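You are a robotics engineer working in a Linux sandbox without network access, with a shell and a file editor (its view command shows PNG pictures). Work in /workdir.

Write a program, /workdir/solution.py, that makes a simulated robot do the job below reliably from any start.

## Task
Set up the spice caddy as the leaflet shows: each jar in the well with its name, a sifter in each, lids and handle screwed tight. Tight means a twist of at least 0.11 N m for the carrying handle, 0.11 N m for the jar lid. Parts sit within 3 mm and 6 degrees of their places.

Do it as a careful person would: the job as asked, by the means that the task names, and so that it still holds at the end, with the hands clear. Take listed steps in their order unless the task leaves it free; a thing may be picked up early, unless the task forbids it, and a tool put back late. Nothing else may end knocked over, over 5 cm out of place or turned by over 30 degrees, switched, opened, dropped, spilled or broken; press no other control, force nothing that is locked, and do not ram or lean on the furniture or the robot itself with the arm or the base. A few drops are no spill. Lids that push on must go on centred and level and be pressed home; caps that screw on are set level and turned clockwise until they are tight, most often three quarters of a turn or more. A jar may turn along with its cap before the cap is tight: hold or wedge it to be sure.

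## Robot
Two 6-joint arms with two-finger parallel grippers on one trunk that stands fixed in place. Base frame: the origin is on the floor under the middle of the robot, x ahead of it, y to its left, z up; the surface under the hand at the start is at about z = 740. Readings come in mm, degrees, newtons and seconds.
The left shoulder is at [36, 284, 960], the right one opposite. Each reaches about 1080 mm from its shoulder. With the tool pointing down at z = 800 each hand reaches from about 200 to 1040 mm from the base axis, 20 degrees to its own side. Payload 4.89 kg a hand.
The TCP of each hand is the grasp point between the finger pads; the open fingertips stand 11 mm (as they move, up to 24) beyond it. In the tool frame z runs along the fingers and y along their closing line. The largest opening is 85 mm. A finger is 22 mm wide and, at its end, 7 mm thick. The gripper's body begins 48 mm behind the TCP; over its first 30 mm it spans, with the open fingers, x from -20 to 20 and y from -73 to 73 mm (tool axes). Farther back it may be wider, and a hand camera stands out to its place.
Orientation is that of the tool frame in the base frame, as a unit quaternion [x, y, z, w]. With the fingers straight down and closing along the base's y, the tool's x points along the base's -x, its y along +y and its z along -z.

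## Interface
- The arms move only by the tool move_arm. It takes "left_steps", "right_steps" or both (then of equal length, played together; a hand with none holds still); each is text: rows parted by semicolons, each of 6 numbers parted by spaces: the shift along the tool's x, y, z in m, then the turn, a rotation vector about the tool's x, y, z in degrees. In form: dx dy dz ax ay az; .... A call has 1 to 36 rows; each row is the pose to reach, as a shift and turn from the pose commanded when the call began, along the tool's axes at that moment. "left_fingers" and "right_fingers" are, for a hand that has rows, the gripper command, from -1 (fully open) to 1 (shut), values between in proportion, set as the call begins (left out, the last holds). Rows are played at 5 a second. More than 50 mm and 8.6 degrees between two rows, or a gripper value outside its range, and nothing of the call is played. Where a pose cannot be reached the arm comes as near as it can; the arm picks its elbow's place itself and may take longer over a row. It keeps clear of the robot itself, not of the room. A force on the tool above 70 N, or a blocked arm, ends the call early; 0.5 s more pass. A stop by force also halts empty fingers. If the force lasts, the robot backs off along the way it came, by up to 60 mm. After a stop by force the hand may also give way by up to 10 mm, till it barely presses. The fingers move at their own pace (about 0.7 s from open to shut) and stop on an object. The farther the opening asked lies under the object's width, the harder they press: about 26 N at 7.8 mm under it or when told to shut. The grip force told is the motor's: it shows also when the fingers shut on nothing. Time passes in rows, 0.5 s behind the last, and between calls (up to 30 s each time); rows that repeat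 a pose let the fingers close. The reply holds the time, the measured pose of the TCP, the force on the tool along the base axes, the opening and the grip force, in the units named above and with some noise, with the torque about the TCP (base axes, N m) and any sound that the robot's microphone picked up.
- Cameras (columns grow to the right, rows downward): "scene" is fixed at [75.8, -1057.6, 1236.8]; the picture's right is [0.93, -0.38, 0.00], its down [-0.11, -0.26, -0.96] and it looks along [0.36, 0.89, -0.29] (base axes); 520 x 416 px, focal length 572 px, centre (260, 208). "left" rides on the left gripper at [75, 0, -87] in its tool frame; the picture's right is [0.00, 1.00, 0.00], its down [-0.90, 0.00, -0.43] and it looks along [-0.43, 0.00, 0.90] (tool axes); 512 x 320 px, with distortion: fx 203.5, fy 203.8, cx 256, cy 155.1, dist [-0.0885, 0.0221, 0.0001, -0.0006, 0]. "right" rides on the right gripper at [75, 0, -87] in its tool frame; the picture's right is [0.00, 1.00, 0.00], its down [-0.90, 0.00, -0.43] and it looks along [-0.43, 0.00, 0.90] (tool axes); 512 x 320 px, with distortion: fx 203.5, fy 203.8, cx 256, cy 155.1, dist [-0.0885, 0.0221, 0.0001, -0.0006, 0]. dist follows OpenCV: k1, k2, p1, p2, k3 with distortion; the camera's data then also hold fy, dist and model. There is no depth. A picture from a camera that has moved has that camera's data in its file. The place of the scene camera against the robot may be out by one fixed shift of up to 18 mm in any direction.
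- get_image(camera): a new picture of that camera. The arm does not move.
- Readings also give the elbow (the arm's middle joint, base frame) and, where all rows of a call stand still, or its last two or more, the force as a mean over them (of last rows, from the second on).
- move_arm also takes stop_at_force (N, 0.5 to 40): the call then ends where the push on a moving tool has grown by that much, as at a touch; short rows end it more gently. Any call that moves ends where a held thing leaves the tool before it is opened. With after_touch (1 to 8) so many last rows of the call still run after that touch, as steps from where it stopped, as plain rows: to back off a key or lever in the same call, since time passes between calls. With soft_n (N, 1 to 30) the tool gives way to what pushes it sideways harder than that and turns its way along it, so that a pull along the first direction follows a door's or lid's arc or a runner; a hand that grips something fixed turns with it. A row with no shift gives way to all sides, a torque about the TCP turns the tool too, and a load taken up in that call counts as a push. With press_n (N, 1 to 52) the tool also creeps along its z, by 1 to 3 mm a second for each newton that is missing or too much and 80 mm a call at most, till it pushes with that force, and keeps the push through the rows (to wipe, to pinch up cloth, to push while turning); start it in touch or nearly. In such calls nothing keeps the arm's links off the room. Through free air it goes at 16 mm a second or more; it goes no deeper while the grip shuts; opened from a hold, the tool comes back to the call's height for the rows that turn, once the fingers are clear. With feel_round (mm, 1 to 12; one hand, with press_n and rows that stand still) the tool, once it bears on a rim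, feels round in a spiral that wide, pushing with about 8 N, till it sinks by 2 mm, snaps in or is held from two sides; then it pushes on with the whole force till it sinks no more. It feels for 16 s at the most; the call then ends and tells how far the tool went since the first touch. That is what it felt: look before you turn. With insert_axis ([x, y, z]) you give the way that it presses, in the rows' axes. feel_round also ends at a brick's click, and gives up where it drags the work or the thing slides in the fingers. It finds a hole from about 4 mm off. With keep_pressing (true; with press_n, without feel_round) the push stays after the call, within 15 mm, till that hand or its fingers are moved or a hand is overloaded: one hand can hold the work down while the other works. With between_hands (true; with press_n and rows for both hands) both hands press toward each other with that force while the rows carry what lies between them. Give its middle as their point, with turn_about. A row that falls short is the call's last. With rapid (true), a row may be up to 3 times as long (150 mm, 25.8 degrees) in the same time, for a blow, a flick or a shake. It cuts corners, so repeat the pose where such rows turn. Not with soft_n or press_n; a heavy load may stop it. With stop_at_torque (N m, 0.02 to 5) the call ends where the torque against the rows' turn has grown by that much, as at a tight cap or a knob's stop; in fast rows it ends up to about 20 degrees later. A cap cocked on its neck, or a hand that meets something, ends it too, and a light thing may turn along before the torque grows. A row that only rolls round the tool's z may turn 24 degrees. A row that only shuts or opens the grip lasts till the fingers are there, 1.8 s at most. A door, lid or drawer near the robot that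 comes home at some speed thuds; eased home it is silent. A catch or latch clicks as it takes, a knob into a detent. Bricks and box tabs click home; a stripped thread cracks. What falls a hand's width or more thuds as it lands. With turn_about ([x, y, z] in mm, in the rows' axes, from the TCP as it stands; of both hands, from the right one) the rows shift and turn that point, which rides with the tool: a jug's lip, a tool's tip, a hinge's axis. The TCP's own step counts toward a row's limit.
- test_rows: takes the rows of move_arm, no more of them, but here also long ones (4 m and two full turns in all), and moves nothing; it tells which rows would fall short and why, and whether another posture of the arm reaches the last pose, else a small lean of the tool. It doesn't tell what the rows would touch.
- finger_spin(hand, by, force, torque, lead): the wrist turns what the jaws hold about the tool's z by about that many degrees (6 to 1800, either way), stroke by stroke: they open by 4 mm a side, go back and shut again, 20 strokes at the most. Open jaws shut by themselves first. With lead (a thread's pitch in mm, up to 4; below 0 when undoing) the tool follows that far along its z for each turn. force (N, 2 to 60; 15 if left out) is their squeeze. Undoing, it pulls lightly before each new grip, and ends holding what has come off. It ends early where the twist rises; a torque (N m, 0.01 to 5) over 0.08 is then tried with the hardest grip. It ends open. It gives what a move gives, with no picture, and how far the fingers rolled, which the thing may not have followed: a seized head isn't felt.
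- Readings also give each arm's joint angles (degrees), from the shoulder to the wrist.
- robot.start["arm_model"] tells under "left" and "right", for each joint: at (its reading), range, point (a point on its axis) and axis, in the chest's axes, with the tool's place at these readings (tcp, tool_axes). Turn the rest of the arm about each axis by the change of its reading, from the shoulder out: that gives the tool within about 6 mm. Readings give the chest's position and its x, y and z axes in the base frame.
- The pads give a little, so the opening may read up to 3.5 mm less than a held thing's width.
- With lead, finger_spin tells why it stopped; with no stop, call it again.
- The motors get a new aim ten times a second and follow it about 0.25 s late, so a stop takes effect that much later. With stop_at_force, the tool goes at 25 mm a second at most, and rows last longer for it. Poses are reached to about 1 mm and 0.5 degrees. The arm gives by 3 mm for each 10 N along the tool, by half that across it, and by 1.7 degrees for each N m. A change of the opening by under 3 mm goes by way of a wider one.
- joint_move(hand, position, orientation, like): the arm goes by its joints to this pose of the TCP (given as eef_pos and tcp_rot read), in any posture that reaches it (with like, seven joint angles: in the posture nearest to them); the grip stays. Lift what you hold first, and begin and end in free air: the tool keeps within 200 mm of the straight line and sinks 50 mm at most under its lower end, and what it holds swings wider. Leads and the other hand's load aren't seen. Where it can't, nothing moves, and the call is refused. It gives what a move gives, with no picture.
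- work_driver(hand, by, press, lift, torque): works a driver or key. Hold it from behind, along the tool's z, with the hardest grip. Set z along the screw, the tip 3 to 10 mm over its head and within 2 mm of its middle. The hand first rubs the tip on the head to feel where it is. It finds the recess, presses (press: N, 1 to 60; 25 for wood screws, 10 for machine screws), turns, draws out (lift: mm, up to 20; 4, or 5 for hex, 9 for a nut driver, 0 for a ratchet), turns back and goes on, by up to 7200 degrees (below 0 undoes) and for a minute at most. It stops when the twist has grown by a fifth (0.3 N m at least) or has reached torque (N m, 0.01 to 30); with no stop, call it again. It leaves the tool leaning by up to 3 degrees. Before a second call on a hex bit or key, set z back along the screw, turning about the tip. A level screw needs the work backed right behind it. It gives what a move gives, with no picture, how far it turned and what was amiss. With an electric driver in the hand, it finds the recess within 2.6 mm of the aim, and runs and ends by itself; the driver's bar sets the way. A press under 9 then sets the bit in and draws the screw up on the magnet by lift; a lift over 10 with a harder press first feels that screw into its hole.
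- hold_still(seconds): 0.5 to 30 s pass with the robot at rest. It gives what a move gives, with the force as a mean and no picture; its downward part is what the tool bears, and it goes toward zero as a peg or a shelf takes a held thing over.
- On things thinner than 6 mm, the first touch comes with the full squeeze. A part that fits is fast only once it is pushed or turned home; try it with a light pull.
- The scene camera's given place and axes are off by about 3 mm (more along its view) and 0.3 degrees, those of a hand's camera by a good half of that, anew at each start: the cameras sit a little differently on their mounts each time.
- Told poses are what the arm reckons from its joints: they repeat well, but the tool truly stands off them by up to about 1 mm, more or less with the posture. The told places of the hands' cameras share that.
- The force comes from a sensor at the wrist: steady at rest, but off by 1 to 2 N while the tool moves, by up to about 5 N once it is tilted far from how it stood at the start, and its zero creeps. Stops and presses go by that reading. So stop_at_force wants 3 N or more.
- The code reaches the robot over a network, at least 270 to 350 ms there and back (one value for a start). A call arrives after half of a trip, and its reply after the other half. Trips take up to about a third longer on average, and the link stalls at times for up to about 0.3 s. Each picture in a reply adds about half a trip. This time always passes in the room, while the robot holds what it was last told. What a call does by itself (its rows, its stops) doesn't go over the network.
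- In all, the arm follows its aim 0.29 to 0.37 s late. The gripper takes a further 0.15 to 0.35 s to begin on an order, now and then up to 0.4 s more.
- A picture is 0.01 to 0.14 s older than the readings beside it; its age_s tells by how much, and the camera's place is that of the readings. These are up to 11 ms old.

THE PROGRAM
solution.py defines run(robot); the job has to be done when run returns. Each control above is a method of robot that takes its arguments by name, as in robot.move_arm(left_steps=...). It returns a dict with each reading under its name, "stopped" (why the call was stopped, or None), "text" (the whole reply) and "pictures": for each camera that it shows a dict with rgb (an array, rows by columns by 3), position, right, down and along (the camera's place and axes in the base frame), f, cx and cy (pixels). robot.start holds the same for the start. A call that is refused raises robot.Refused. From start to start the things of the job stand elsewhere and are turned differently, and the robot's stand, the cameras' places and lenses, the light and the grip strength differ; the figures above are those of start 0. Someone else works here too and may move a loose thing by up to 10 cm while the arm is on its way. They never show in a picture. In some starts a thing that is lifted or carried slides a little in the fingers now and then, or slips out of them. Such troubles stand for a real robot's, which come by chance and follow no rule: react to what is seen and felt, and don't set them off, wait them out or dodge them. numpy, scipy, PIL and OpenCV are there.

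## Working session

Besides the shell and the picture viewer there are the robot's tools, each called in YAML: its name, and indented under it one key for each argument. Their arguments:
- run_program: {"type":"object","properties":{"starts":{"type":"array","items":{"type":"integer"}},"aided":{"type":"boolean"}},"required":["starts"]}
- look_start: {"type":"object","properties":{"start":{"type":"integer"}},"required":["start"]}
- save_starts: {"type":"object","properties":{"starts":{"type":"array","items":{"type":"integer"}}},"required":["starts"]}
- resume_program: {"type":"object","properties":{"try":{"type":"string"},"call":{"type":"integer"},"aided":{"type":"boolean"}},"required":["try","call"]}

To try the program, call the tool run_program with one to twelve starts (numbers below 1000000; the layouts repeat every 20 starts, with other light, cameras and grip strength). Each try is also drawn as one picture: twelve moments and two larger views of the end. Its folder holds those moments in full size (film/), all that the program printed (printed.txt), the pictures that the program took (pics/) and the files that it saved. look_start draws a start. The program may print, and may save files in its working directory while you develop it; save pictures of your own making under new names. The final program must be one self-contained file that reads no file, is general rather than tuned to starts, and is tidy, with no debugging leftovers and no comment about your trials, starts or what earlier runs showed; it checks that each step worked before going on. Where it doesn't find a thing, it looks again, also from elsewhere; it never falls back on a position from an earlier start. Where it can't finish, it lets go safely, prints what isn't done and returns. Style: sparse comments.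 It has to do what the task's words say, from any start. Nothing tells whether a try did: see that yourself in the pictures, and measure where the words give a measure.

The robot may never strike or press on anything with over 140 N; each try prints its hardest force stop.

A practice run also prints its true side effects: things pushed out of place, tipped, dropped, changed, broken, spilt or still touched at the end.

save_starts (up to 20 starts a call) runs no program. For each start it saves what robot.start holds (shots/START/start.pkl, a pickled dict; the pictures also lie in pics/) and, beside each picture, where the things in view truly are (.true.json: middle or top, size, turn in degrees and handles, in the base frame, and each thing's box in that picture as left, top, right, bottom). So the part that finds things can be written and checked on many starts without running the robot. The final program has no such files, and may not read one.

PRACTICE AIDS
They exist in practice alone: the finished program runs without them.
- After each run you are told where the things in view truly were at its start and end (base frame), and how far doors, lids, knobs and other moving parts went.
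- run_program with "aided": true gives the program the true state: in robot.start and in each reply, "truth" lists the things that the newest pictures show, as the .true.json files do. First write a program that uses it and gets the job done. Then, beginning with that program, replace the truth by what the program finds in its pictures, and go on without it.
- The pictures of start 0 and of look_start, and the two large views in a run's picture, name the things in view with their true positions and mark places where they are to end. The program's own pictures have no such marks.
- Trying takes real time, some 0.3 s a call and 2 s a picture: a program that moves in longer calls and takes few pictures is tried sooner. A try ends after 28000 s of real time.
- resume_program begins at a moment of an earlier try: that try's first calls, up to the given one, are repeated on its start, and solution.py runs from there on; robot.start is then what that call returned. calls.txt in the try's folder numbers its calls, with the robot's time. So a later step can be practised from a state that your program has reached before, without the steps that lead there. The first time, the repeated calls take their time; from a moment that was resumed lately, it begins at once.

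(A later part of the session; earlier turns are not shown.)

```bash
cd /workdir; sed -n 1,480p solution.py
```

```text
"""Sets up the spice caddy in the leaflet's order: handle, jars, sifters, lids.

Lengths are in mm and angles in degrees. Poses are 4 x 4 matrices in the base frame.
"""
import collections
import copy
import functools
import itertools

import cv2
import numpy as np
from scipy.ndimage import gaussian_filter
from scipy.spatial.transform import Rotation

TABLE_Z = 740.0
BOARD_Z = 752.0
HANDS = ("left", "right")
UP = np.array([0.0, 0.0, 1.0])
DOWN = np.diag([-1.0, 1.0, -1.0])
FLIP = np.diag([-1.0, 1.0, -1.0, 1.0])
WELLS = {"pepper": 126.0, "garlic": 52.0, "chives": -52.0, "paprika": -126.0}
LABELS = {"pepper": "blue", "garlic": "yellow", "chives": "green", "paprika": "red"}
CONTENTS = {"pepper": "dark", "garlic": "pale", "chives": "green", "paprika": "red"}


# ---------------------------------------------------------------- geometry

def unit(v):
    return v / (np.linalg.norm(v, axis=-1, keepdims=True) + 1e-12)


def turn(vector):
    return cv2.Rodrigues(np.radians(np.asarray(vector, float)))[0]


def turn_vector(matrix):
    return Rotation.from_matrix(matrix[:3, :3]).as_rotvec(degrees=True)


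def heading(angle):
    return turn(UP * angle)[:, 0]


def bearing(v):
    return np.degrees(np.arctan2(v[1], v[0]))


def angle_between(a, b):
    return np.degrees(np.arccos(np.clip(unit(a) @ unit(b), -1, 1)))


def wrap(angle, period=360.0):
    return (angle + period / 2) % period - period / 2


def pose_of(position=(0, 0, 0), rotation=np.eye(3)):
    pose = np.eye(4)
    pose[:3, :3], pose[:3, 3] = rotation, position
    return pose


def inverse(pose):
    return pose_of(-pose[:3, 3] @ pose[:3, :3], pose[:3, :3].T)


def shifted(pose, by):
    return pose_of(pose[:3, 3] + by, pose[:3, :3])


def mismatch(a, b):
    """How far two poses are apart, a degree counting as a millimetre."""
    return np.linalg.norm(a[:3, 3] - b[:3, 3]) + np.linalg.norm(turn_vector(a[:3, :3].T @ b[:3, :3]))


def apply(pose, points):
    return np.asarray(points) @ pose[:3, :3].T + pose[:3, 3]


def grid(*axes):
    return np.stack(np.meshgrid(*axes, indexing="ij"), -1).reshape(-1, len(axes)).astype(float)


def orientations(step, spin_step):
    """Rotations that point z everywhere, each spun about it through a quarter turn."""
    return [turn(UP * angle) @ turn((0, tilt, 0)) @ turn(UP * spin) for tilt in np.linspace(0, 180, 180 // step + 1)
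            for angle in np.linspace(0, 360, int(360 / step * np.sin(np.radians(tilt))) + 1, endpoint=False)
            for spin in range(0, 90, spin_step)]


def first(entry):
    return entry[0]


def second(entry):
    return entry[1]


class Solid:
    """A box, or a cylinder about its z axis."""

    def __init__(self, pose, half, is_round=False, colour=None):
        self.pose, self.half = pose, np.asarray(half, float)
        self.is_round, self.colour = is_round, colour

    def placed(self, pose):
        return Solid(pose @ self.pose, self.half, self.is_round, self.colour)

    def local(self, points):
        return (points - self.pose[:3, 3]) @ self.pose[:3, :3]

    def surface(self, step):
        counts = np.ceil(2 * self.half / step).astype(int) + 1
        points = grid(*(np.linspace(-1, 1, count) for count in counts))
        points = points[np.abs(points).max(1) > 0.999]
        if self.is_round:
            points[:, :2] = unit(points[:, :2]) * np.abs(points[:, :2]).max(1, keepdims=True)
        return apply(self.pose, points * self.half)

    def distance(self, points):
        p = np.abs(self.local(points))
        if self.is_round:
            over = np.stack([np.hypot(p[:, 0], p[:, 1]), p[:, 2]], 1) - self.half[1:]
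        else:
            over = p - self.half
        return np.linalg.norm(np.maximum(over, 0), axis=1) + np.minimum(over.max(1), 0)

    def entry(self, eye, points, grow=0.0):
        """The share of the way from eye to each point at which the solid is met, else inf."""
        start, half = self.local(eye), self.half + grow
        way = self.local(points) - start + 1e-9
        a, b = (-half - start) / way, (half - start) / way
        near, far = np.minimum(a, b).max(1), np.maximum(a, b).min(1)
        if self.is_round:
            square = (way[:, :2] ** 2).sum(1)
            middle = -(way[:, :2] @ start[:2]) / square
            spread = middle ** 2 - (start[:2] @ start[:2] - half[0] ** 2) / square
            spread = np.sqrt(np.maximum(spread, 0))
            near, far = np.maximum(near, middle - spread), np.minimum(far, middle + spread)
        return np.where((near < far) & (far > 0), near, np.inf)


def box(x, y, z, colour=None):
    low, high = np.sort([x, y, z]).T
    return Solid(pose_of((low + high) / 2), (high - low) / 2, False, colour)


def cylinder(radius, z0, z1, colour=None):
    return Solid(pose_of(UP * (z0 + z1) / 2), (radius, radius, abs(z1 - z0) / 2), True, colour)


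def link(a, b, width, thickness):
    """A bar between two (y, z) points."""
    a, b = np.r_[0.0, a], np.r_[0.0, b]
    axis = unit(b - a)
    rotation = np.stack([[1, 0, 0], np.cross(axis, [1, 0, 0]), axis], 1)
    half = (width / 2, thickness / 2, (np.linalg.norm(b - a) + thickness) / 2)
    return Solid(pose_of((a + b) / 2, rotation), half)


def hidden(solids, eye, points, grow):
    covered = np.zeros(len(points), bool)
    for solid in solids:
        covered |= solid.entry(eye, points, grow) < 1
    return covered


# ---------------------------------------------------------------- shapes
# An edge is a row of: point, tangent, direction toward its lighter side (zero if unknown).

def line(a, b, lighter=(0, 0, 0), step=3.0):
    a, b = np.asarray(a, float), np.asarray(b, float)
    count = max(int(np.linalg.norm(b - a) / step), 2)
    points = np.linspace(a, b, count + 1)[1:-1]
    return np.hstack([points, np.tile(np.r_[unit(b - a), lighter], (len(points), 1))])


def loop(corners, step=3.0):
    return np.vstack([line(a, b, step=step) for a, b in zip(corners, np.roll(corners, 1, 0))])


def rectangle(x, y, z, half_x, half_y, step=3.0):
    signs = ((1, 1), (1, -1), (-1, -1), (-1, 1))
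    return loop([(x + i * half_x, y + j * half_y, z) for i, j in signs], step)


def circle(radius, z, lighter=0, centre=(0, 0), count=40):
    angles = np.linspace(0, 2 * np.pi, count, endpoint=False)
    out = np.stack([np.cos(angles), np.sin(angles), 0 * angles], 1)
    return np.hstack([out * radius + (*centre, z), np.cross(UP, out), out * lighter])


def turned(edges, angle):
    return (edges.reshape(-1, 3) @ turn(UP * angle).T).reshape(edges.shape)


class Shape:
    """solids are what is seen, hull is what is touched. tone: the outside is lighter (1) or darker (-1)."""

    def __init__(self, solids, edges, hull=None, tone=0):
        self.solids, self.hull = solids, hull or solids
        self.edges, self.tone = np.vstack(edges), tone
        self.colours = tuple(sorted({solid.colour for solid in solids if solid.colour}))

    def skin(self):
        return np.vstack([solid.surface(8) for solid in self.hull])

    def outline(self, eye):
        """The edges that show from a place in the shape's own frame."""
        edges = [self.edges]
        reach = np.hypot(eye[0], eye[1])
        for solid in self.solids:
            radius, _, half = solid.half
            if solid.is_round and reach > 1.3 * radius:
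                for side in (-1, 1):
                    out = heading(bearing(eye) + side * np.degrees(np.arccos(radius / reach)))
                    middle = solid.pose[:3, 3] + out * radius
                    edges.append(line(middle - UP * half, middle + UP * half, out * self.tone))
        edges = np.vstack(edges)
        return edges[~hidden(self.solids, eye, edges[:, :3], -0.15)]


class HandleShape(Shape):
    KNOB = np.array([(8, 45), (16, 51), (16, 71.3), (12.7, 75)])

    def __init__(self):
        solids = [cylinder(16, 51, 71, "bamboo"), cylinder(6, -61, 45), cylinder(10, -75, -61)]
        edges = [circle(10, -75, count=24), circle(10, -61, count=24)]
        super().__init__(solids, edges, [cylinder(16, 45, 75)] + solids[1:])

    def outline(self, eye):
        """Adds the outline of the knob, which is turned from a profile of radii and heights."""
        sight = unit(UP * 60 - eye)
        side = unit(np.cross(sight, UP + 1e-6))
        out = circle(1, 0, count=48)[:, :2] @ [side, np.cross(sight, side)]
        for _ in range(3):
            ring = self.KNOB[(np.column_stack([np.hypot(*out.T[:2]), out[:, 2]]) @ self.KNOB.T).argmax(1)]
            points = ring[:, :1] * unit(out * (1, 1, 0)) + ring[:, 1:] * UP
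            sight = unit(points - eye)
            out = unit(out - sight * (out * sight).sum(1, keepdims=True))
        rest = super().outline(eye)
        rest = rest[~hidden([cylinder(14.5, 48, 74)], eye, rest[:, :3], 0)]
        return np.vstack([rest, np.hstack([points, np.cross(sight, out), 0 * out])])


def caddy_shape():
    """Its origin is the middle of the top face."""
    edges = [rectangle(0, 0, -1.5, 161.65, 39.65, 4)]
    solids = [box((-161.6, 161.6), (-39.6, 39.6), (-35, -1.5), "bamboo")]
    for spice, x in WELLS.items():
        edges.append(rectangle(x, 0, 0, 22.5, 22.5, 4))
        if LABELS[spice] != "yellow":
            edges.append(rectangle(x, -31.35, 0.4, 25.85, 5.15, 2.5))
        solids.append(box((x - 26, x + 26), (-37, -26), (-1, 0.3), LABELS[spice]))
        solids.append(box((x - 26, x + 26), (-39.7, -39), (-28.5, -6.5), LABELS[spice]))
    return Shape(solids, edges, [box((-162, 162), (-40, 40), (-35, 0)), cylinder(3, 0, 12)])


def jar_shape(spice):
    solids = [box((-20, 20), (-20, 20), (-47, 26), CONTENTS[spice]), cylinder(14, 26, 33, CONTENTS[spice])]
    edges = [circle(18.2, 50, -1), circle(15, 50, 1), circle(18.2, 34, -1, count=24), circle(15, 34.3, 1, count=24)]
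    side = np.vstack([loop([(22, -19, -15.2), (22, 19, -15.2), (22, 19, 19.5), (22, -19, 19.5)]),
                      line((20, -18, -47), (20, 18, -47)), line((20, -18, 26), (20, 18, 26)),
                      line((19.9, 19.9, -47), (19.9, 19.9, -15), step=6)])
    for angle in (0, 90, 180, 270):
        label = box((21, 22), (-19, 19), (-15.5, 18.5), LABELS[spice])
        solids.append(label.placed(pose_of(rotation=turn(UP * angle))))
        edges.append(turned(side, angle))
    return Shape(solids, edges, [box((-22, 22), (-22, 22), (-50, 32)), cylinder(18.2, 32, 50)])


def sifter_shape():
    edges = [circle(17.5, 7, -1), circle(17.5, -1, -1), circle(14.25, -7, -1, count=20)]
    return Shape([cylinder(17.5, -1, 7, "white"), cylinder(14.25, -7, -1, "white")], edges, tone=-1)


def lid_shape():
    return Shape([cylinder(22, -12, 12, "dark")], [circle(22, 12), circle(22, -12)])


def board_shape():
    return Shape([box((-140, 140), (-360, 360), (-12, 0))], [rectangle(0, 0, -0.5, 140, 360, 6)])


def tip_depth(width):
    """How far the fingertips stand beyond the TCP at an opening."""
    return np.sqrt(57.15 ** 2 - (width / 2 - 5) ** 2) - 32.3


def pad_shape():
    """The outline of the open pads as the hand's camera sees it."""
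    tip, edges = tip_depth(85), []
    for s in (-1, 1):
        edges += [line((10, 42.5 * s, tip - 2.7), (10, 49.5 * s, tip - 2.7), UP, 0.8)[1:-1],
                  line((8, 42.5 * s, tip), (-8, 42.5 * s, tip), (0, -s, 0), 2),
                  line((-11, 42.5 * s, tip - 5), (-11, 42.5 * s, tip - 37.5), (0, -s, 0), 2)]
    return Shape([], edges)


@functools.lru_cache(None)
def gripper_solids(width):
    half, tip = width / 2, tip_depth(width)
    swing = 41.1 - np.degrees(np.arcsin((half - 5) / 57.15))
    elbow = np.array([30.6, -83.1]) + (turn(UP * swing) @ [31.5, -4.1, 0])[:2]
    knuckle, heel = (half + 7.7, tip - 44.3), (half + 25.6, tip - 50.8)
    solids = [box((-20, 20), (-40, 40), (-100, -68)), box((-38, 38), (-36, 36), (-100, -80)),
              cylinder(40, -190, -100), box((-55, -28), (-20, 20), (-120, -83))]
    for s in (-1, 1):
        solids += [box((-11, 11), (half * s, (half + 7) * s), (tip - 37.5, tip)),
                   box((-8, 8), ((half + 7) * s, (half + 14) * s), (tip - 44, tip - 6))]
        for a, b, size in (((12.7, -76.6), knuckle, 39), (knuckle, heel, 27), (heel, elbow, 27), (elbow, (30.6, -83.1), 27)):
            solids.append(link((a[0] * s, a[1]), (b[0] * s, b[1]), size, 12))
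    return solids


# ---------------------------------------------------------------- pictures

NOMINAL_MOUNT = pose_of((75, 0, -87), np.stack([[0, 1, 0], [-0.9029, 0, -0.4299], [-0.4299, 0, 0.9029]], 1))

PALM_ROW = 276
NARROW = (3, 3, 2, 2, 1.5, 1.2, 1, 1)
# Name, weight, middle and spread of (warmth, greenness, lightness), in logs, against the table's wood.
COLOURS = (
    ("wood", 1.63, (0.04, 0.01, -0.50), (0.059, 0.043, 0.40)),
    ("wood", 2.46, (-0.01, -0.06, -0.03), (0.050, 0.014, 0.14)),
    ("wood", 1.91, (0.02, 0.02, 0.10), (0.042, 0.015, 0.15)),
    ("bamboo", 0.45, (0.43, 0.24, -0.45), (0.150, 0.080, 0.32)),
    ("bamboo", 0.29, (0.32, 0.23, 0.21), (0.047, 0.033, 0.17)),
    ("bamboo", 0.26, (0.20, 0.20, 0.46), (0.074, 0.048, 0.11)),
    ("pale", 0.32, (0.15, 0.16, -0.45), (0.129, 0.065, 0.21)),
    ("pale", 0.68, (-0.06, 0.14, 0.41), (0.116, 0.067, 0.20)),
    ("dark", 0.32, (-0.13, -0.04, -1.08), (0.171, 0.055, 0.38)),
    ("dark", 0.68, (-0.34, -0.03, -0.27), (0.059, 0.016, 0.31)),
    ("white", 0.41, (-0.34, 0.01, 0.19), (0.043, 0.018, 0.36)),
    ("white", 0.59, (-0.38, 0.00, 0.76), (0.041, 0.016, 0.10)),
    ("red", 0.61, (0.43, -0.48, -0.57), (0.262, 0.192, 0.43)),
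    ("red", 0.39, (0.56, -0.66, 0.06), (0.059, 0.126, 0.10)),
    ("green", 0.71, (-0.10, 0.64, -0.53), (0.130, 0.270, 0.42)),
    ("green", 0.29, (-0.22, 0.95, 0.08), (0.061, 0.094, 0.10)),
    ("blue", 1.00, (-0.95, -0.19, -0.38), (0.200, 0.035, 0.49)),
    ("yellow", 0.49, (1.21, 0.99, -0.75), (0.162, 0.136, 0.21)),
    ("yellow", 0.51, (0.73, 0.72, 0.13), (0.195, 0.125, 0.43)),
)


def colour_features(image):
    red, green, blue = cv2.split(np.log(cv2.GaussianBlur(np.asarray(image, np.float32), (0, 0), 0.7) + 6))
    return np.stack([red - blue, 2 * green - red - blue, (red + green + blue) / 3])


class View:
    """A picture of a hand's camera. The camera's axes are right, down and along."""

    def __init__(self, picture, width, mount=NOMINAL_MOUNT, wood=None):
        self.image = np.asarray(picture["rgb"], np.float32)
        axes = np.stack([picture[name] for name in ("right", "down", "along")], 1)
        self.tool = pose_of(picture["position"], turn(turn_vector(axes))) @ inverse(NOMINAL_MOUNT)
        self.pose = self.tool @ mount
        self.focal = np.array([picture["f"], picture.get("fy", picture["f"])])
        self.centre = np.array([picture["cx"], picture["cy"]]) - 0.5
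        self.distortion = picture.get("dist", np.zeros(5))
        self.wood, self.masks = wood, None
        self.blockers = [solid.placed(self.tool) for solid in gripper_solids(round(width))]

    @property
    def eye(self):
        return self.pose[:3, 3]

    def colours(self):
        """For each colour, how likely each pixel is of it."""
        features, odds = colour_features(self.image), {}
        for name, weight, middle, spread in COLOURS:
            far = sum(((f - float(w + m)) / s) ** 2 for f, w, m, s in zip(features, self.wood, middle, spread))
            odds[name] = odds.get(name, 1e-6) + float(weight / np.prod(spread)) * (1 + far / 12) ** -8
        total = sum(odds.values())
        return {name: (255 * part / total).astype(np.uint8) for name, part in odds.items()}

    def rays(self):
        """The lines of sight of the picture at half its size."""
        rows, columns = self.image.shape[:2]
        pixels = (grid(np.arange(0.5, rows, 2), np.arange(0.5, columns, 2))[:, ::-1] - self.centre) / self.focal
        flat = cv2.undistortPoints(pixels[:, None].copy(), np.eye(3), np.asarray(self.distortion))[:, 0]
        return (unit(np.column_stack([flat, np.ones(len(flat))])) @ self.pose[:3, :3].T).astype(np.float32)

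    def cover(self, solids, grow=2.0):
        """The pixels whose lines of sight meet any of the solids above the table."""
        met = np.zeros(len(self.rays), bool)
        for solid in solids:
            way = solid.pose[:3, 3] - self.eye
            clear = way @ way - np.sum((solid.half + grow) ** 2)
            near = ~met & (self.rays @ way.astype(np.float32) > (np.sqrt(clear) if clear > 0 else -np.inf))
            if near.any():
                rays = self.rays[near]
                ends = self.eye + rays * (self.eye[2] - TABLE_Z + 5) / np.maximum(-rays[:, 2:], 0.05)
                met[near] = solid.entry(self.eye, ends, grow) < 1
        return met.reshape(len(self.image) // 2, -1).repeat(2, 0).repeat(2, 1)

    def free(self):
        free = ~self.cover(self.blockers)
        free[PALM_ROW:] = False
        return free

    def project(self, points):
        p = (points - self.eye) @ self.pose[:3, :3]
        depth = np.maximum(p[..., 2], 1e-3)
        x, y = np.clip(p[..., 0] / depth, -3, 3), np.clip(p[..., 1] / depth, -3, 3)
        k1, k2, p1, p2 = self.distortion[:4]
        r = x * x + y * y
        gain = 1 + k1 * r + k2 * r * r
        bent = [x * gain + 2 * p1 * x * y + p2 * (r + 2 * x * x), y * gain + p1 * (r + 2 * y * y) + 2 * p2 * x * y]
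        return np.stack(bent, -1) * self.focal + self.centre

    def shows(self, points, solids=(), grow=2.0):
        pixels = self.project(points)
        inside = ((pixels > 3) & (pixels < (self.image.shape[1] - 4, PALM_ROW))).all(1)
        inside[inside] = ~hidden([*self.blockers, *solids], self.eye, points[inside], grow)
        return inside


def sample(image, pixels, border=cv2.BORDER_REPLICATE):
    return cv2.remap(image, pixels.astype(np.float32), None, cv2.INTER_LINEAR, borderMode=border)


def visible_edges(shape, pose, view, others):
    edges = shape.outline(apply(inverse(pose), view.eye))
    return edges[view.shows(apply(pose, edges[:, :3]), others)]


def edge_profiles(view, pose, edges, offsets):
    """The contrast at offsets (pixels) across each edge, and the edges' normals in the picture."""
    points = apply(pose, edges[:, :3])
    pixels = view.project(points)
    tangent = unit(view.project(points + 0.1 * edges[:, 3:6] @ pose[:3, :3].T) - pixels)
    normal = tangent[:, ::-1] * (1, -1)
    lighter = np.sign(((view.project(points + 0.1 * edges[:, 6:] @ pose[:3, :3].T) - pixels) * normal).sum(1))
    places = pixels[:, None] + offsets[:, None] * normal[:, None]
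    before, after = (sum(sample(view.image, places + (side * normal + along * tangent)[:, None])
                         for along in (-1, 0, 1)) / 3 for side in (-0.7, 0.7))
    change, level = after - before, (after + before) / 2 + 12
    brightness = (change * unit(level)).sum(2)
    tint = np.linalg.norm(change - brightness[..., None] * unit(level), axis=2)
    contrast = np.hypot(brightness, 2.5 * tint) / np.linalg.norm(level.mean(1), axis=1)[:, None]
    contrast[change[..., 2] * lighter[:, None] < 0] = 0
    return contrast, normal


def match_edges(view, pose, edges, spread):
    """For each edge: its distance (pixels) to the likeliest one in the picture, a weight and the normal."""
    offsets = np.arange(-np.ceil(2 * spread + 1), np.ceil(2 * spread + 1) + 0.1, 0.5)
    contrast, normal = edge_profiles(view, pose, edges, offsets)
    left, middle, right = contrast[:, :-2], contrast[:, 1:-1], contrast[:, 2:]
    merit = middle * ((middle >= left) & (middle > right)) * np.exp(-0.5 * (offsets[1:-1] / spread) ** 2)
    best = np.arange(len(edges)), merit.argmax(1)
    a, b, c = left[best], middle[best], right[best]
    gap = offsets[best[1] + 1] + 0.25 * np.clip((c - a) / np.maximum(2 * b - a - c, 1e-6), -1, 1)
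    return gap, (merit[best] > 0) * b ** 2 / (b ** 2 + 0.15 ** 2), normal


def fit(shape, pose, views, freedom, others=(), axes=np.eye(3), spreads=NARROW):
    """Moves a pose until the shape's edges lie on those of the pictures.

    freedom holds the expected errors of the pose along and about the given axes.
    Returns the pose, the share of edges that agree and the number of edges in sight.
    """
    stiffness = np.diag(1 / np.square(freedom))
    moved, agree = np.zeros(6), np.zeros(0)
    for number, spread in enumerate(spreads):
        if number % 4 == 0:
            seen = [(view, visible_edges(shape, pose, view, others)) for view in views]
            seen = [(view, edges) for view, edges in seen if len(edges) > 3]
        if not seen:
            return pose, 0.0, 0
        rows = []
        for view, edges in seen:
            gap, weight, normal = match_edges(view, pose, edges, spread)
            points = apply(pose, edges[:, :3])
            slope = ((view.project(points[:, None] + 0.1 * np.eye(3)) - view.project(points)[:, None])
                     * normal[:, None]).sum(2) / 0.1
```

```bash
cd /workdir; sed -n 480,960p solution.py
```

```text
                     * normal[:, None]).sum(2) / 0.1
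            across = np.linalg.norm(np.cross(unit(points - view.eye), edges[:, 3:6] @ pose[:3, :3].T), axis=1)
            lever = np.radians(np.cross(points - pose[:3, 3], slope))
            rows.append(np.column_stack([slope @ axes, lever @ axes, gap, weight * across, across]))
        rows = np.vstack(rows)
        slope, gap, weight, step = rows[:, :6], rows[:, 6], rows[:, 7], np.zeros(6)
        for _ in range(4):
            trust = weight / (1 + ((gap - slope @ step) / (0.7 * spread)) ** 2) ** 2
            step = np.linalg.solve(slope.T * trust @ slope + stiffness, slope.T * trust @ gap - stiffness @ moved)
        moved += step
        pose = pose_of(pose[:3, 3] + axes @ step[:3], turn(axes @ step[3:]) @ pose[:3, :3])
        agree = weight * np.exp(-0.5 * ((gap - slope @ step) / 0.8) ** 2)
    return pose, agree.sum() / rows[:, 8].sum(), len(agree)


def fit_holes(pose, view, reach=5.0):
    """Shifts a sifter in its own plane onto the holes in the picture. Returns the pose and how dark they are."""
    light = np.log(cv2.GaussianBlur(view.image.mean(2), (0, 0), 1.0) + 6)
    dark = cv2.morphologyEx(light, cv2.MORPH_BLACKHAT, np.ones((9, 9))) * view.free()
    steps = np.arange(-reach, reach + 0.1, 0.25)
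    shifts, found = grid(steps, steps, [0]), []
    for angle in range(0, 60, 3):
        holes = np.array([7 * UP] + [7 * UP + 9.6 * heading(angle + 60 * i) for i in range(6)])
        values = sample(dark, view.project(apply(pose, shifts[:, None] + holes)), cv2.BORDER_CONSTANT)
        merit = np.sqrt(values).sum(1)
        found.append((merit.max(), shifts[merit.argmax()], holes))
    _, shift, holes = max(found, key=first)
    pose = pose @ pose_of(shift)
    at, between = (sample(dark, view.project(apply(pose, points))[None])[0] for points in (holes, (holes[0] + holes[1:]) / 2))
    return pose, np.median(at) - np.median(between)


def hollowness(pose, view):
    """How much darker a lid's upper end is just inside its rim than on it, along a quarter of the way round."""
    light = np.log(view.image.mean(2) + 10)
    rim, inside = (sample(light, view.project(apply(pose, [circle(radius, 12, count=96)[:, :3] for radius in radii]))).mean(0)
                   for radii in ((19.7, 20.2, 20.7), (15.5, 16.5, 17.5)))
    return np.sort((rim - inside).reshape(12, -1).mean(1))[-3]


def fit_collar(pose, view):
    """Swings a held handle about its knob onto the steel collar in the picture. Returns the pose and the contrast."""
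    coolness = np.clip(view.wood[0] - colour_features(view.image)[0], -0.15, 0.4).astype(np.float32)
    front, knob = bearing(apply(inverse(pose), view.eye)), apply(pose, UP * 60)

    def arcs(radius, z, start, end):
        return [UP * z + radius * heading(front + side * angle) for angle in range(start, end, 15) for side in (-1, 1)]

    collar = arcs(8.5, -59, 7, 115)
    around = arcs(12.5, -67, 22, 100) + arcs(12.5, -55, 97, 145) + arcs(3, -55, 7, 90)
    poses = [pose_of(knob, turn(view.tool[:3, 1] * angle)) @ shifted(pose, -knob) for angle in np.arange(-20, 20, 0.1)]
    on, off = (sample(coolness, view.project(np.array([apply(each, points) for each in poses]))).mean(1)
               for points in (collar, around))
    return poses[(on - off).argmax()], (on - off).max()


def calibrate(pictures):
    """A camera's pose on its hand, from the open finger pads, and the colour it gives the table."""
    view = View(dict(pictures[0], rgb=np.mean([p["rgb"] for p in pictures], 0)), 85)
    view.pose, view.blockers = NOMINAL_MOUNT, []
    pads = fit(pad_shape(), np.eye(4), [view], (3, 3, 3, 0.2, 0.02, 0.2))[0]
    above_fingers = np.vstack([p["rgb"][:len(p["rgb"]) * 11 // 20] for p in pictures])
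    return inverse(pads) @ NOMINAL_MOUNT, np.median(colour_features(above_fingers), (1, 2))


# ---------------------------------------------------------------- finding things

class Problem(Exception):
    """A step did not work."""


class Thing:
    def __init__(self, kind, shape, spice=None):
        self.kind, self.shape, self.spice = kind, shape, spice
        self.name = f"{spice} {kind}" if spice else kind
        self.is_disc = kind in ("lid", "sifter")
        self.top = shape.skin[:, 2].max()
        self.radius = max(solid.half[0] for solid in shape.hull)
        self.least_score = {"lid": 0.125, "jar": 0.07}.get(kind, 0.1)
        self.pose, self.seat = None, None
        self.failures, self.fell_at = 0, None
        self.turned, self.tight = 0.0, False

    @property
    def centre(self):
        return self.pose[:3, 3]

    @property
    def axis(self):
        return self.pose[:3, 2]

    @property
    def tilt(self):
        return angle_between(self.axis, UP)

    def hull(self):
        return [solid.placed(self.pose) for solid in self.shape.hull]

    def move_to(self, pose):
        """Takes a newly seen pose. The two ends of a lid or sifter look alike, so these keep their known sense."""
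        reversed_ = self.pose is not None and self.is_disc and pose[:3, 2] @ self.axis < -0.5
        self.pose = pose @ FLIP if reversed_ else pose


class Assembly:
    """The caddy with the parts that sit in it, as one shape."""

    def __init__(self, caddy, parts):
        self.members = [(caddy.shape, np.eye(4))] + [(part.shape, part.seat) for part in parts if part.seat is not None]

    def outline(self, eye):
        found = []
        for shape, seat in self.members:
            edges = shape.outline(apply(inverse(seat), eye))
            edges = (edges.reshape(-1, 3) @ seat[:3, :3].T).reshape(edges.shape) + np.r_[seat[:3, 3], np.zeros(6)]
            others = [solid.placed(place) for other, place in self.members if other is not shape for solid in other.hull]
            found.append(edges[~hidden(others, eye, edges[:, :3], 0.7)])
        return np.vstack(found)


class Plan:
    """The work area as seen from above, made from several views."""

    CELL = 4.0
    XS, YS = np.arange(150, 1250, CELL), np.arange(-850, 900, CELL)

    @classmethod
    def total(cls, views, layers, height):
        points = grid(cls.XS, cls.YS, [height]).reshape(len(cls.XS), -1, 3)
        return sum(sample(layer, view.project(points), cv2.BORDER_CONSTANT) for view, layer in zip(views, layers))

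    @classmethod
    def match(cls, plan, half_x, half_y, rim, angles):
        """The rectangle that stands out most from its rim: x, y, angle and contrast."""
        reach = np.ceil((np.hypot(half_x, half_y) + rim) / cls.CELL)
        steps = np.arange(-reach, reach + 1) * cls.CELL
        found = []
        for angle in angles:
            over = (np.abs(grid(steps, steps) @ turn(UP * angle)[:2, :2]) - (half_x, half_y)).max(1)
            inner, outer = (over < 0) & (over > -2 * rim), (over > 0) & (over < rim)
            kernel = (inner / inner.sum() - outer / outer.sum()).reshape(len(steps), -1)
            _, contrast, _, (j, i) = cv2.minMaxLoc(cv2.filter2D(plan, -1, kernel, borderType=cv2.BORDER_CONSTANT))
            found.append((cls.XS[i], cls.YS[j], angle, contrast))
        return max(found, key=lambda entry: entry[3])


def layer(value, known):
    return np.dstack([value * known, known]).astype(np.float32)


def mean_of(total, doubt=0.05):
    return total[..., 0] / (total[..., 1] + doubt)


def share(view, colours):
    return sum(view.colours[name].astype(np.float32) for name in set(colours)) / 255


class World:
    def __init__(self):
        self.board = Thing("board", board_shape())
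        self.caddy = Thing("caddy", caddy_shape())
        self.handle = Thing("handle", HandleShape())
        self.jars = [Thing("jar", jar_shape(spice), spice) for spice in WELLS]
        self.sifters = [Thing("sifter", sifter_shape()) for _ in WELLS]
        self.lids = [Thing("lid", lid_shape()) for _ in WELLS]
        self.parts = [*self.jars, self.handle, *self.sifters, *self.lids]
        self.limits, self.walls, self.leaflet = None, [], []

    def known(self, but=()):
        return [thing for thing in (self.caddy, *self.parts) if thing.pose is not None and thing not in but]

    def hulls(self, but=()):
        return [solid for thing in self.known(but) for solid in thing.hull()]

    def stack_at(self, x):
        """The parts that sit at a place along the caddy."""
        return [part for part in self.parts if part.seat is not None and abs(part.seat[0, 3] - x) < 20]

    def past_board(self, points):
        """How far points lie outside the board's outline."""
        return (np.abs(apply(inverse(self.board.pose), points)[..., :2]) - self.board.shape.hull[0].half[:2]).max(-1)

    def ground(self, points):
        return np.where(self.past_board(points) < 0, BOARD_Z, TABLE_Z)

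    def over_caddy(self, point):
        return (np.abs(apply(inverse(self.caddy.pose), point)[:2]) < (165, 45)).all()

    def set_caddy(self, pose):
        self.caddy.pose = pose
        for part in self.parts:
            if part.seat is not None:
                part.pose = pose @ part.seat

    def find_furniture(self, views):
        wood = mean_of(Plan.total(views, [layer(share(v, ["wood"]) - 0.5, v.free()) for v in views], TABLE_Z))
        across = np.cumsum(wood[(Plan.XS > 520) & (Plan.XS < 780)].mean(0))
        right, left = Plan.YS[across.argmin()], Plan.YS[across.argmax()]
        sides = np.abs(np.abs(Plan.YS - (left + right) / 2) - 0.35 * (left - right)) < 100
        back = Plan.XS[np.cumsum(wood[:, sides].mean(1) + 0.2 * (wood[:, sides] != 0).mean(1)).argmax()]
        if not 1000 < left - right < 1400:
            raise Problem("the table's edges were not found")
        self.limits = np.array([[back - 800, right], [back, left]])
        self.walls = [box((-500, 2000), (left, 2000), (0, 2000)), box((back, 2000), (-2000, 2000), (0, 2000)),
                      box((-500, 2000), (-2000, right), (0, TABLE_Z)), box((-500, back - 800), (-2000, 2000), (0, TABLE_Z))]
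        inside = (Plan.XS[:, None] < back) & (Plan.XS[:, None] > back - 400) & (Plan.YS > right) & (Plan.YS < left)
        x, y, angle, contrast = Plan.match(-wood * inside, 95, 210, 16, range(-20, 21))
        self.leaflet = []
        if contrast > 0.3:
            stand = pose_of((x, y, TABLE_Z), turn(UP * angle)) @ pose_of((-95, 0, 0))
            self.leaflet = [box((0, 30), (-212, 212), (0, 308)).placed(stand @ pose_of(rotation=turn((0, 30, 0)))),
                            box((50, 195), (-212, 212), (0, 90)).placed(stand),
                            box((110, 195), (-212, 212), (0, 200)).placed(stand)]

    def masks(self, view):
        """The pixels that the hand leaves free, and those of them that have the table behind them."""
        if view.masks is None:
            free = view.free()
            view.masks = free, free & ~view.cover(self.walls) & ~view.cover(self.leaflet, 6)
        return view.masks

    @property
    def side_table(self):
        (_, right), (back, _) = self.limits
        return box((back - 705, back), (right - 300, right + 6), (TABLE_Z - 3, TABLE_Z + 1))

    def on_side_table(self, view):
        """The pixels that are lighter or darker than the grey side table behind them."""
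        over, light = self.masks(view)[0] & view.cover([self.side_table], 0), colour_features(view.image)[2]
        grey = over & (share(view, NEUTRAL) > 0.5)
        return over & (np.abs(light - np.median(light[grey])) > 0.25) if grey.any() else grey

    def find_board(self, views):
        layers = [layer(np.clip(v.wood[1] - colour_features(v.image)[1] - 0.02, -0.08, 0.08),
                        share(v, ["wood"]) * self.masks(v)[1]) for v in views]
        x, y, angle, contrast = Plan.match(mean_of(Plan.total(views, layers, BOARD_Z), 0.5), 140, 360, 24, range(-30, 31))
        if contrast < 0.02:
            raise Problem("the board was not found")
        self.board.pose = fit(self.board.shape, pose_of((x, y, BOARD_Z), turn(UP * angle)), views, FLAT)[0]

    def find_caddy(self, views):
        colours = (*self.caddy.shape.colours, "pale")
        plan = mean_of(Plan.total(views, [layer(share(v, colours), self.masks(v)[1]) for v in views], BOARD_Z + 25), 0.3)
        x, y, angle, _ = Plan.match(plan, 164, 42, 24, range(0, 180, 2))

        def labels_match(pose):
            return sum(sample(view.colours[LABELS[spice]], view.project(apply(pose, grid([place], [-34, -31, -28], [0])))[None],
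                              cv2.BORDER_CONSTANT).mean() for view in views for spice, place in WELLS.items())

        rough = max((pose_of((x, y, BOARD_Z + 33), turn(UP * (angle + flip))) for flip in (0, 180)), key=labels_match)
        starts = [pose_of(rough[:3, 3], turn((0, lean, 0)) @ rough[:3, :3]) for lean in (0, -3, -12)]
        pose, agree, count = max((fit(Assembly(self.caddy, self.parts), start, views, (9, 9, 5, 2, 2, 5), spreads=WIDE)
                                  for start in starts), key=second)
        if agree < 0.35 or count < 200:
            return False
        self.set_caddy(pose)
        return True

    def track_caddy(self, *views):
        """Fits the caddy anew near its known place; it may have slid or rocked."""
        shape = Assembly(self.caddy, self.parts)
        loose = [solid for part in self.known(but=[self.caddy]) if part.seat is None for solid in part.hull()]
        pose, agree, count = max((fit(shape, self.caddy.pose, views, freedom, loose, spreads=spreads) for freedom, spreads
                                  in (((2, 2, 1, 0.1, 0.1, 1), NARROW), ((5, 5, 3, 1, 1, 3), WIDE))), key=second)
        if agree < 0.36 or count < 60:
            return False
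        self.set_caddy(pose)
        return True

    def evidence(self, thing, view, colours, behind):
        """Per pixel: the vote for the thing, and the votes for and against it together."""
        alike = set(colours).union(*(LOOKALIKES.get(name, ()) for name in colours))
        others = self.known(but=[thing])
        confusing = [solid.placed(other.pose) for other in others for solid in other.shape.solids if solid.colour in alike]
        if "dark" in alike:
            confusing += [solid for other in others if other.kind in ("jar", "handle") for solid in other.hull()[1:]]
        matches = share(view, colours)
        free, on_table = self.masks(view)
        if thing.is_disc:
            on_table = on_table | self.on_side_table(view)
        votes = matches * (~view.cover(confusing) & (on_table if "dark" in alike else free))
        against = (1 - matches) * (~view.cover(self.hulls(but=[thing, *behind]), 0) & free)
        return np.dstack([votes, votes + against])

    def rests(self, thing, place):
        """The orientations in which a thing may come to rest at a place, in groups."""
        def spun(lean, span, step, groups):
            return np.split(np.array([turn(UP * angle) @ turn((0, lean, 0)) for angle in range(0, span, step)]), groups)

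        if thing.kind == "jar":
            return spun(0, 90, 15, 2) + spun(90, 360, 10, 4)
        if thing.kind == "handle":
            return [[np.eye(3)]] + spun(87, 360, 3, 1)
        groups = [[np.eye(3)]] + spun(90, 180 if thing.kind == "lid" else 360, 15, 1)
        if abs(self.past_board(place) - 8) < thing.radius:
            out = unit(np.array([self.past_board(place + step) - self.past_board(place) for step in np.eye(3)]))
            groups += [[turn(np.cross(UP, out) * lean)] for lean in (18, 36)]
        return groups

    def settled(self, thing, rotation, places):
        """The places, lowered until the thing touches the ground."""
        skin = thing.shape.skin @ rotation.T
        if not 0.5 < abs(rotation[2, 2]) < 0.99:
            return places + UP * (self.ground(places) - skin[:, 2].min() - places[:, 2])[:, None]
        points = places[:, None] + skin[skin[:, 2] < skin[:, 2].min() + 12][::2]
        return places + UP * (self.ground(points) - points[..., 2]).max(1, keepdims=True)

    def seeds(self, thing, votes, near, reach):
        heights = {"jar": (765, 800), "handle": (762, 880), "lid": (760,), "sifter": (756,)}[thing.kind]
        sets = list(zip(*votes.values()))[:2 if thing.kind == "jar" else 1]
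        plans = [np.mean([mean_of(Plan.total(votes, layers, z), 0.4) for layers in sets], 0) for z in heights]
        plan = np.max([cv2.GaussianBlur(plan, (0, 0), 2.5) for plan in plans], 0)
        peaks = np.argwhere((plan == cv2.dilate(plan, np.ones((11, 11)))) & (plan > 0.15))
        peaks = sorted(peaks, key=lambda peak: -plan[tuple(peak)])
        places = np.array([(Plan.XS[i], Plan.YS[j], TABLE_Z) for i, j in peaks]).reshape(-1, 3)
        on_table = np.all([solid.distance(places) > 5 for solid in self.walls + self.leaflet], 0)
        if near is None:
            return places[on_table]
        rolled_aside = thing.is_disc & (self.side_table.distance(places) < 0)
        return places[(on_table | rolled_aside) & (np.linalg.norm((places - near)[:, :2], axis=1) < reach)]

    def votes(self, thing, views, behind=()):
        return {view: [self.evidence(thing, view, colours, behind) for colours in PROBES[thing.name]] for view in views}

    def search(self, thing, views, near=None, reach=0, tries=2):
        """Poses on the table that may be the thing's, with their scores, the best first."""
        votes, found = self.votes(thing, views), []
        for seed in self.seeds(thing, votes, near, reach)[:tries]:
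            spot = seed + UP * 32
            closest = sorted(views, key=lambda v: np.linalg.norm(v.eye - spot) + 300 * (not v.shows(spot[None])[0]))
            found.append(self.examine(thing, seed, {view: votes[view] for view in closest[:5]}))
        return sorted(found, key=lambda result: -result[0])

    def search_aloft(self, thing, views, near):
        """The score and pose of a thing that may lean on others or lie on them, at any angle."""
        votes, others = self.votes(thing, views, behind=[self.caddy]), self.hulls(but=[thing])
        steps = np.arange(-140, 141, 5.0)
        space = grid(near[0] + steps, near[1] + steps, np.arange(TABLE_Z + 5, TABLE_Z + 200, 5))
        density = mean_of(sum(sample(layers[0], view.project(space.reshape(len(steps), -1, 3)), cv2.BORDER_CONSTANT)
                              for view, layers in votes.items()), 0.6) ** 3
        density = density.ravel() * (self.caddy.hull()[0].distance(space) > 0)
        peak = space[gaussian_filter(density.reshape(len(steps), len(steps), -1), thing.radius / 10, mode="constant").argmax()]
        mark, options = next(iter(PROBES[thing.name].values())).mean(0), []
        for rotation in orientations(*{"jar": (25, 30), "handle": (9, 90)}.get(thing.kind, (20, 90))):
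            place = peak - rotation @ mark
            for step in (3,) if thing.kind == "handle" else (8, 3):
                places = place + step * grid(*[(-1, 0, 1)] * 3)
                scores = self.colour_scores(thing, rotation, places, votes).mean(0)
                place = places[scores.argmax()]
            if self.has_room(thing, pose_of(place, rotation), 12):
                options.append((scores.max(), pose_of(place, rotation)))
        poses = [pose for _, pose in sorted(options, key=first, reverse=True)]
        poses = poses[:22] + [pose for pose in poses[22:] if pose[2, 2] > 0.8][:18]
        if thing.kind == "jar":
            poses += [self.caddy.pose @ pose_of((x, 0, 0), turn(UP * angle)) @ cocked
                      for x in WELLS.values() if not self.stack_at(x) for angle in range(0, 360, 45) for cocked in COCKED]
        fits = [fit(thing.shape, pose, views, (6, 6, 6, 12, 12, 12), others, spreads=WIDE)[0] for pose in poses]
        return max((self.judge(thing, pose, votes) for pose in fits), key=first, default=(0.0, None))

    def has_room(self, thing, pose, overlap):
        """Whether a thing could lie so without reaching into the ground or into something else."""
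        skin = apply(pose, thing.shape.skin)
        solids = self.hulls(but=[thing, self.caddy]) + self.leaflet + [CADDY_FLOOR.placed(self.caddy.pose)]
        return (skin[:, 2] - self.ground(skin)).min() > -overlap - 6 and all(
            solid.distance(np.vstack([skin, pose[:3, 3]])).min() > -overlap for solid in solids)

    @staticmethod
    def colour_scores(thing, rotation, places, votes):
        probes = list(PROBES[thing.name].values())[:1 if thing.kind == "handle" and rotation[2, 2] > 0.9 else 2]
        return np.array([mean_of(sum(sample(layers[i], view.project(places[:, None] + points @ rotation.T),
                                            cv2.BORDER_CONSTANT).mean(1) for view, layers in votes.items()), 0.1)
                         for i, points in enumerate(probes)])

    def judge(self, thing, pose, votes):
        """Refines a pose and scores it by its colours and edges."""
        pose, agree, count = self.refine(thing, pose, list(votes))
        main, *partial = self.colour_scores(thing, pose[:3, :3], pose[None, :3, 3], votes)[:, 0]
        colour = main * np.prod([0.3 + 0.7 * np.tanh(6 * part) for part in partial])
        # A jar may look like the caddy behind it, and much on the side table looks like a lid.
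        if thing.kind == "jar" and agree > 0.4 and count > 100 and self.over_caddy(pose[:3, 3]):
            colour = max(colour, 0.6)
        elif pose[1, 3] < self.limits[0, 1]:
            colour /= 2
        return colour * (agree - 0.17) * count / (count + 10) * self.has_room(thing, pose, 8), pose

    def examine(self, thing, seed, votes):
        """The score and pose of the best way for a thing to rest near a place."""
        def best_place(rotation, middle, step):
            places = self.settled(thing, rotation, middle + step * grid(range(-2, 3), range(-2, 3), [0]))
            scores = self.colour_scores(thing, rotation, places, votes).mean(0)
            return scores.max(), rotation, places[scores.argmax()]

        options, mark = [], next(iter(PROBES[thing.name].values())).mean(0)
        for group in self.rests(thing, seed):
            rough = sorted((best_place(r, seed - r @ mark, thing.radius / 3.5) for r in group), key=first)
            options.append(max((best_place(r, best_place(r, place, 4)[2], 1.5) for _, r, place in rough[-3:]), key=first))
        options = sorted(options, key=first)[-3:]
        return max((self.judge(thing, pose_of(place, rotation), votes) for score, rotation, place in options
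                    if score > options[-1][0] - 0.15), key=first)

    def refine(self, thing, pose, views):
        skin = apply(pose, thing.shape.skin)
        low = skin[skin[:, 2] < max(skin[:, 2].min(), BOARD_Z) + 4]
        leans = self.past_board(low).min() < 2 and self.past_board(pose[:3, 3]) > -3
        return fit(thing.shape, pose, views, LEANING if leans else FLAT, self.hulls(but=[thing]) + self.leaflet[:1],
                   spreads=(4, 3, 3, 2, 1.5, 1.2, 1, 1))

    def track(self, thing, views):
        """Fits a loose thing anew at its known place, or finds it nearby. Tells whether it was seen."""
        score, pose = self.judge(thing, thing.pose, self.votes(thing, views))
        if score < (FAINT if np.linalg.norm(pose[:3, 3] - thing.centre) < 3 else SURE):
            score, pose = max([(score, pose)] + self.search(thing, views, thing.centre, 160, 3), key=first)
            if score < thing.least_score:
                return False
        thing.move_to(pose)
        return True

    def locate(self, thing, views, near):
        """Looks for a loose thing near a place, however it lies."""
        found = self.search(thing, views, near, 200, 3) + [(thing.least_score, None)]
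        if thing.pose is not None:
            found.append(self.judge(thing, thing.pose, self.votes(thing, views)))
        score, pose = max(found, key=first)
        aloft_score, aloft_pose = self.search_aloft(thing, views, near)
        if aloft_score > score + 0.06:
            alike = pose is not None and np.linalg.norm((pose - aloft_pose)[:3, 3]) < 14 and abs(pose[:3, 2] @ aloft_pose[:3, 2]) > 0.94
            pose = pose if alike else aloft_pose
        if pose is None:
            thing.pose = None
        else:
            thing.move_to(pose @ FLIP if thing.is_disc and pose[2, 2] < -0.3 else pose)

    def proves_upside_down(self, part, view):
        """Corrects the pose of a lid or sifter that was taken to be upright and is not."""
        if not part.is_disc or part.tilt > 60 or angle_between(part.axis, view.eye - part.centre) > 55:
            return False
        flipped = hollowness(part.pose, view) > 0.38 if part.kind == "lid" else fit_holes(part.pose, view, 3)[1] < 0.12
        if flipped:
            part.pose = part.pose @ FLIP
            part.move_to(self.examine(part, part.centre, self.votes(part, [view]))[1])
        return flipped

    def steady_place(self):
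        """A pose close by for a caddy that could tip far over the board's edge, else None."""
        corners, wells = grid((-162, 162), (-40, 40), [-35]), grid(list(WELLS.values()), [0], [-35])
        loose = self.hulls(but=[self.caddy, self.handle])

        def firmness(pose):
            return max(-self.past_board(apply(pose, wells)).max(), self.past_board(apply(pose, corners)).min() + 10)

        if firmness(self.caddy.pose) > 12 or self.past_board(apply(self.caddy.pose, corners)).max() > 90:
            return None
        steps, yaw = np.arange(-35, 36, 5), bearing(self.caddy.pose[:3, 0])
        places = [self.caddy.centre + step for step in grid(steps, steps, [0]) if np.linalg.norm(step) < 38]
        poses = [pose_of((*place[:2], self.ground(place) + 35), turn(UP * (yaw + angle)))
                 for place in places for angle in (0, -6, 6, -12, 12)]
        poses.sort(key=lambda pose: mismatch(pose, self.caddy.pose) - 2 * min(firmness(pose), 28))
        return next((pose for pose in poses if firmness(pose) > 15
                     and all(solid.distance(apply(pose, self.caddy.shape.skin)).min() > 15 for solid in loose)), None)

    def forget_moved(self, view):
        """Forgets the places of loose things where the view shows bare wood instead."""
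        for thing in self.known(but=[self.caddy]):
            points = apply(thing.pose, next(iter(PROBES[thing.name].values())))
            if thing.seat is None and view.shows(points).all() and np.linalg.norm(thing.centre - view.eye) < 450:
                if np.percentile(sample(view.colours["wood"], view.project((points + points.mean(0)) / 2)[None]), 20) > 200:
                    if self.refine(thing, thing.pose, [view])[1] < 0.3:
                        thing.pose = None

    def find_parts(self, views, but=()):
        """Looks for every loose part whose place is not known."""
        for group in [[part] for part in (*self.jars, self.handle)] + [self.sifters + self.lids]:
            missing = [part for part in group if part.pose is None and part not in but]
            found = [(score, name, pose) for name, part in {part.name: part for part in missing}.items()
                     for score, pose in self.search(part, views, tries=len(missing) + 2)]
            for score, name, pose in sorted(found, key=lambda entry: -entry[0]):
                takers = [part for part in missing if part.name == name and part.pose is None]
                apart = all(solid.distance(pose[None, :3, 3])[0] > 3 for solid in self.hulls(but=[self.caddy]))
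                if takers and score > takers[0].least_score and apart:
                    takers[0].pose = pose
```

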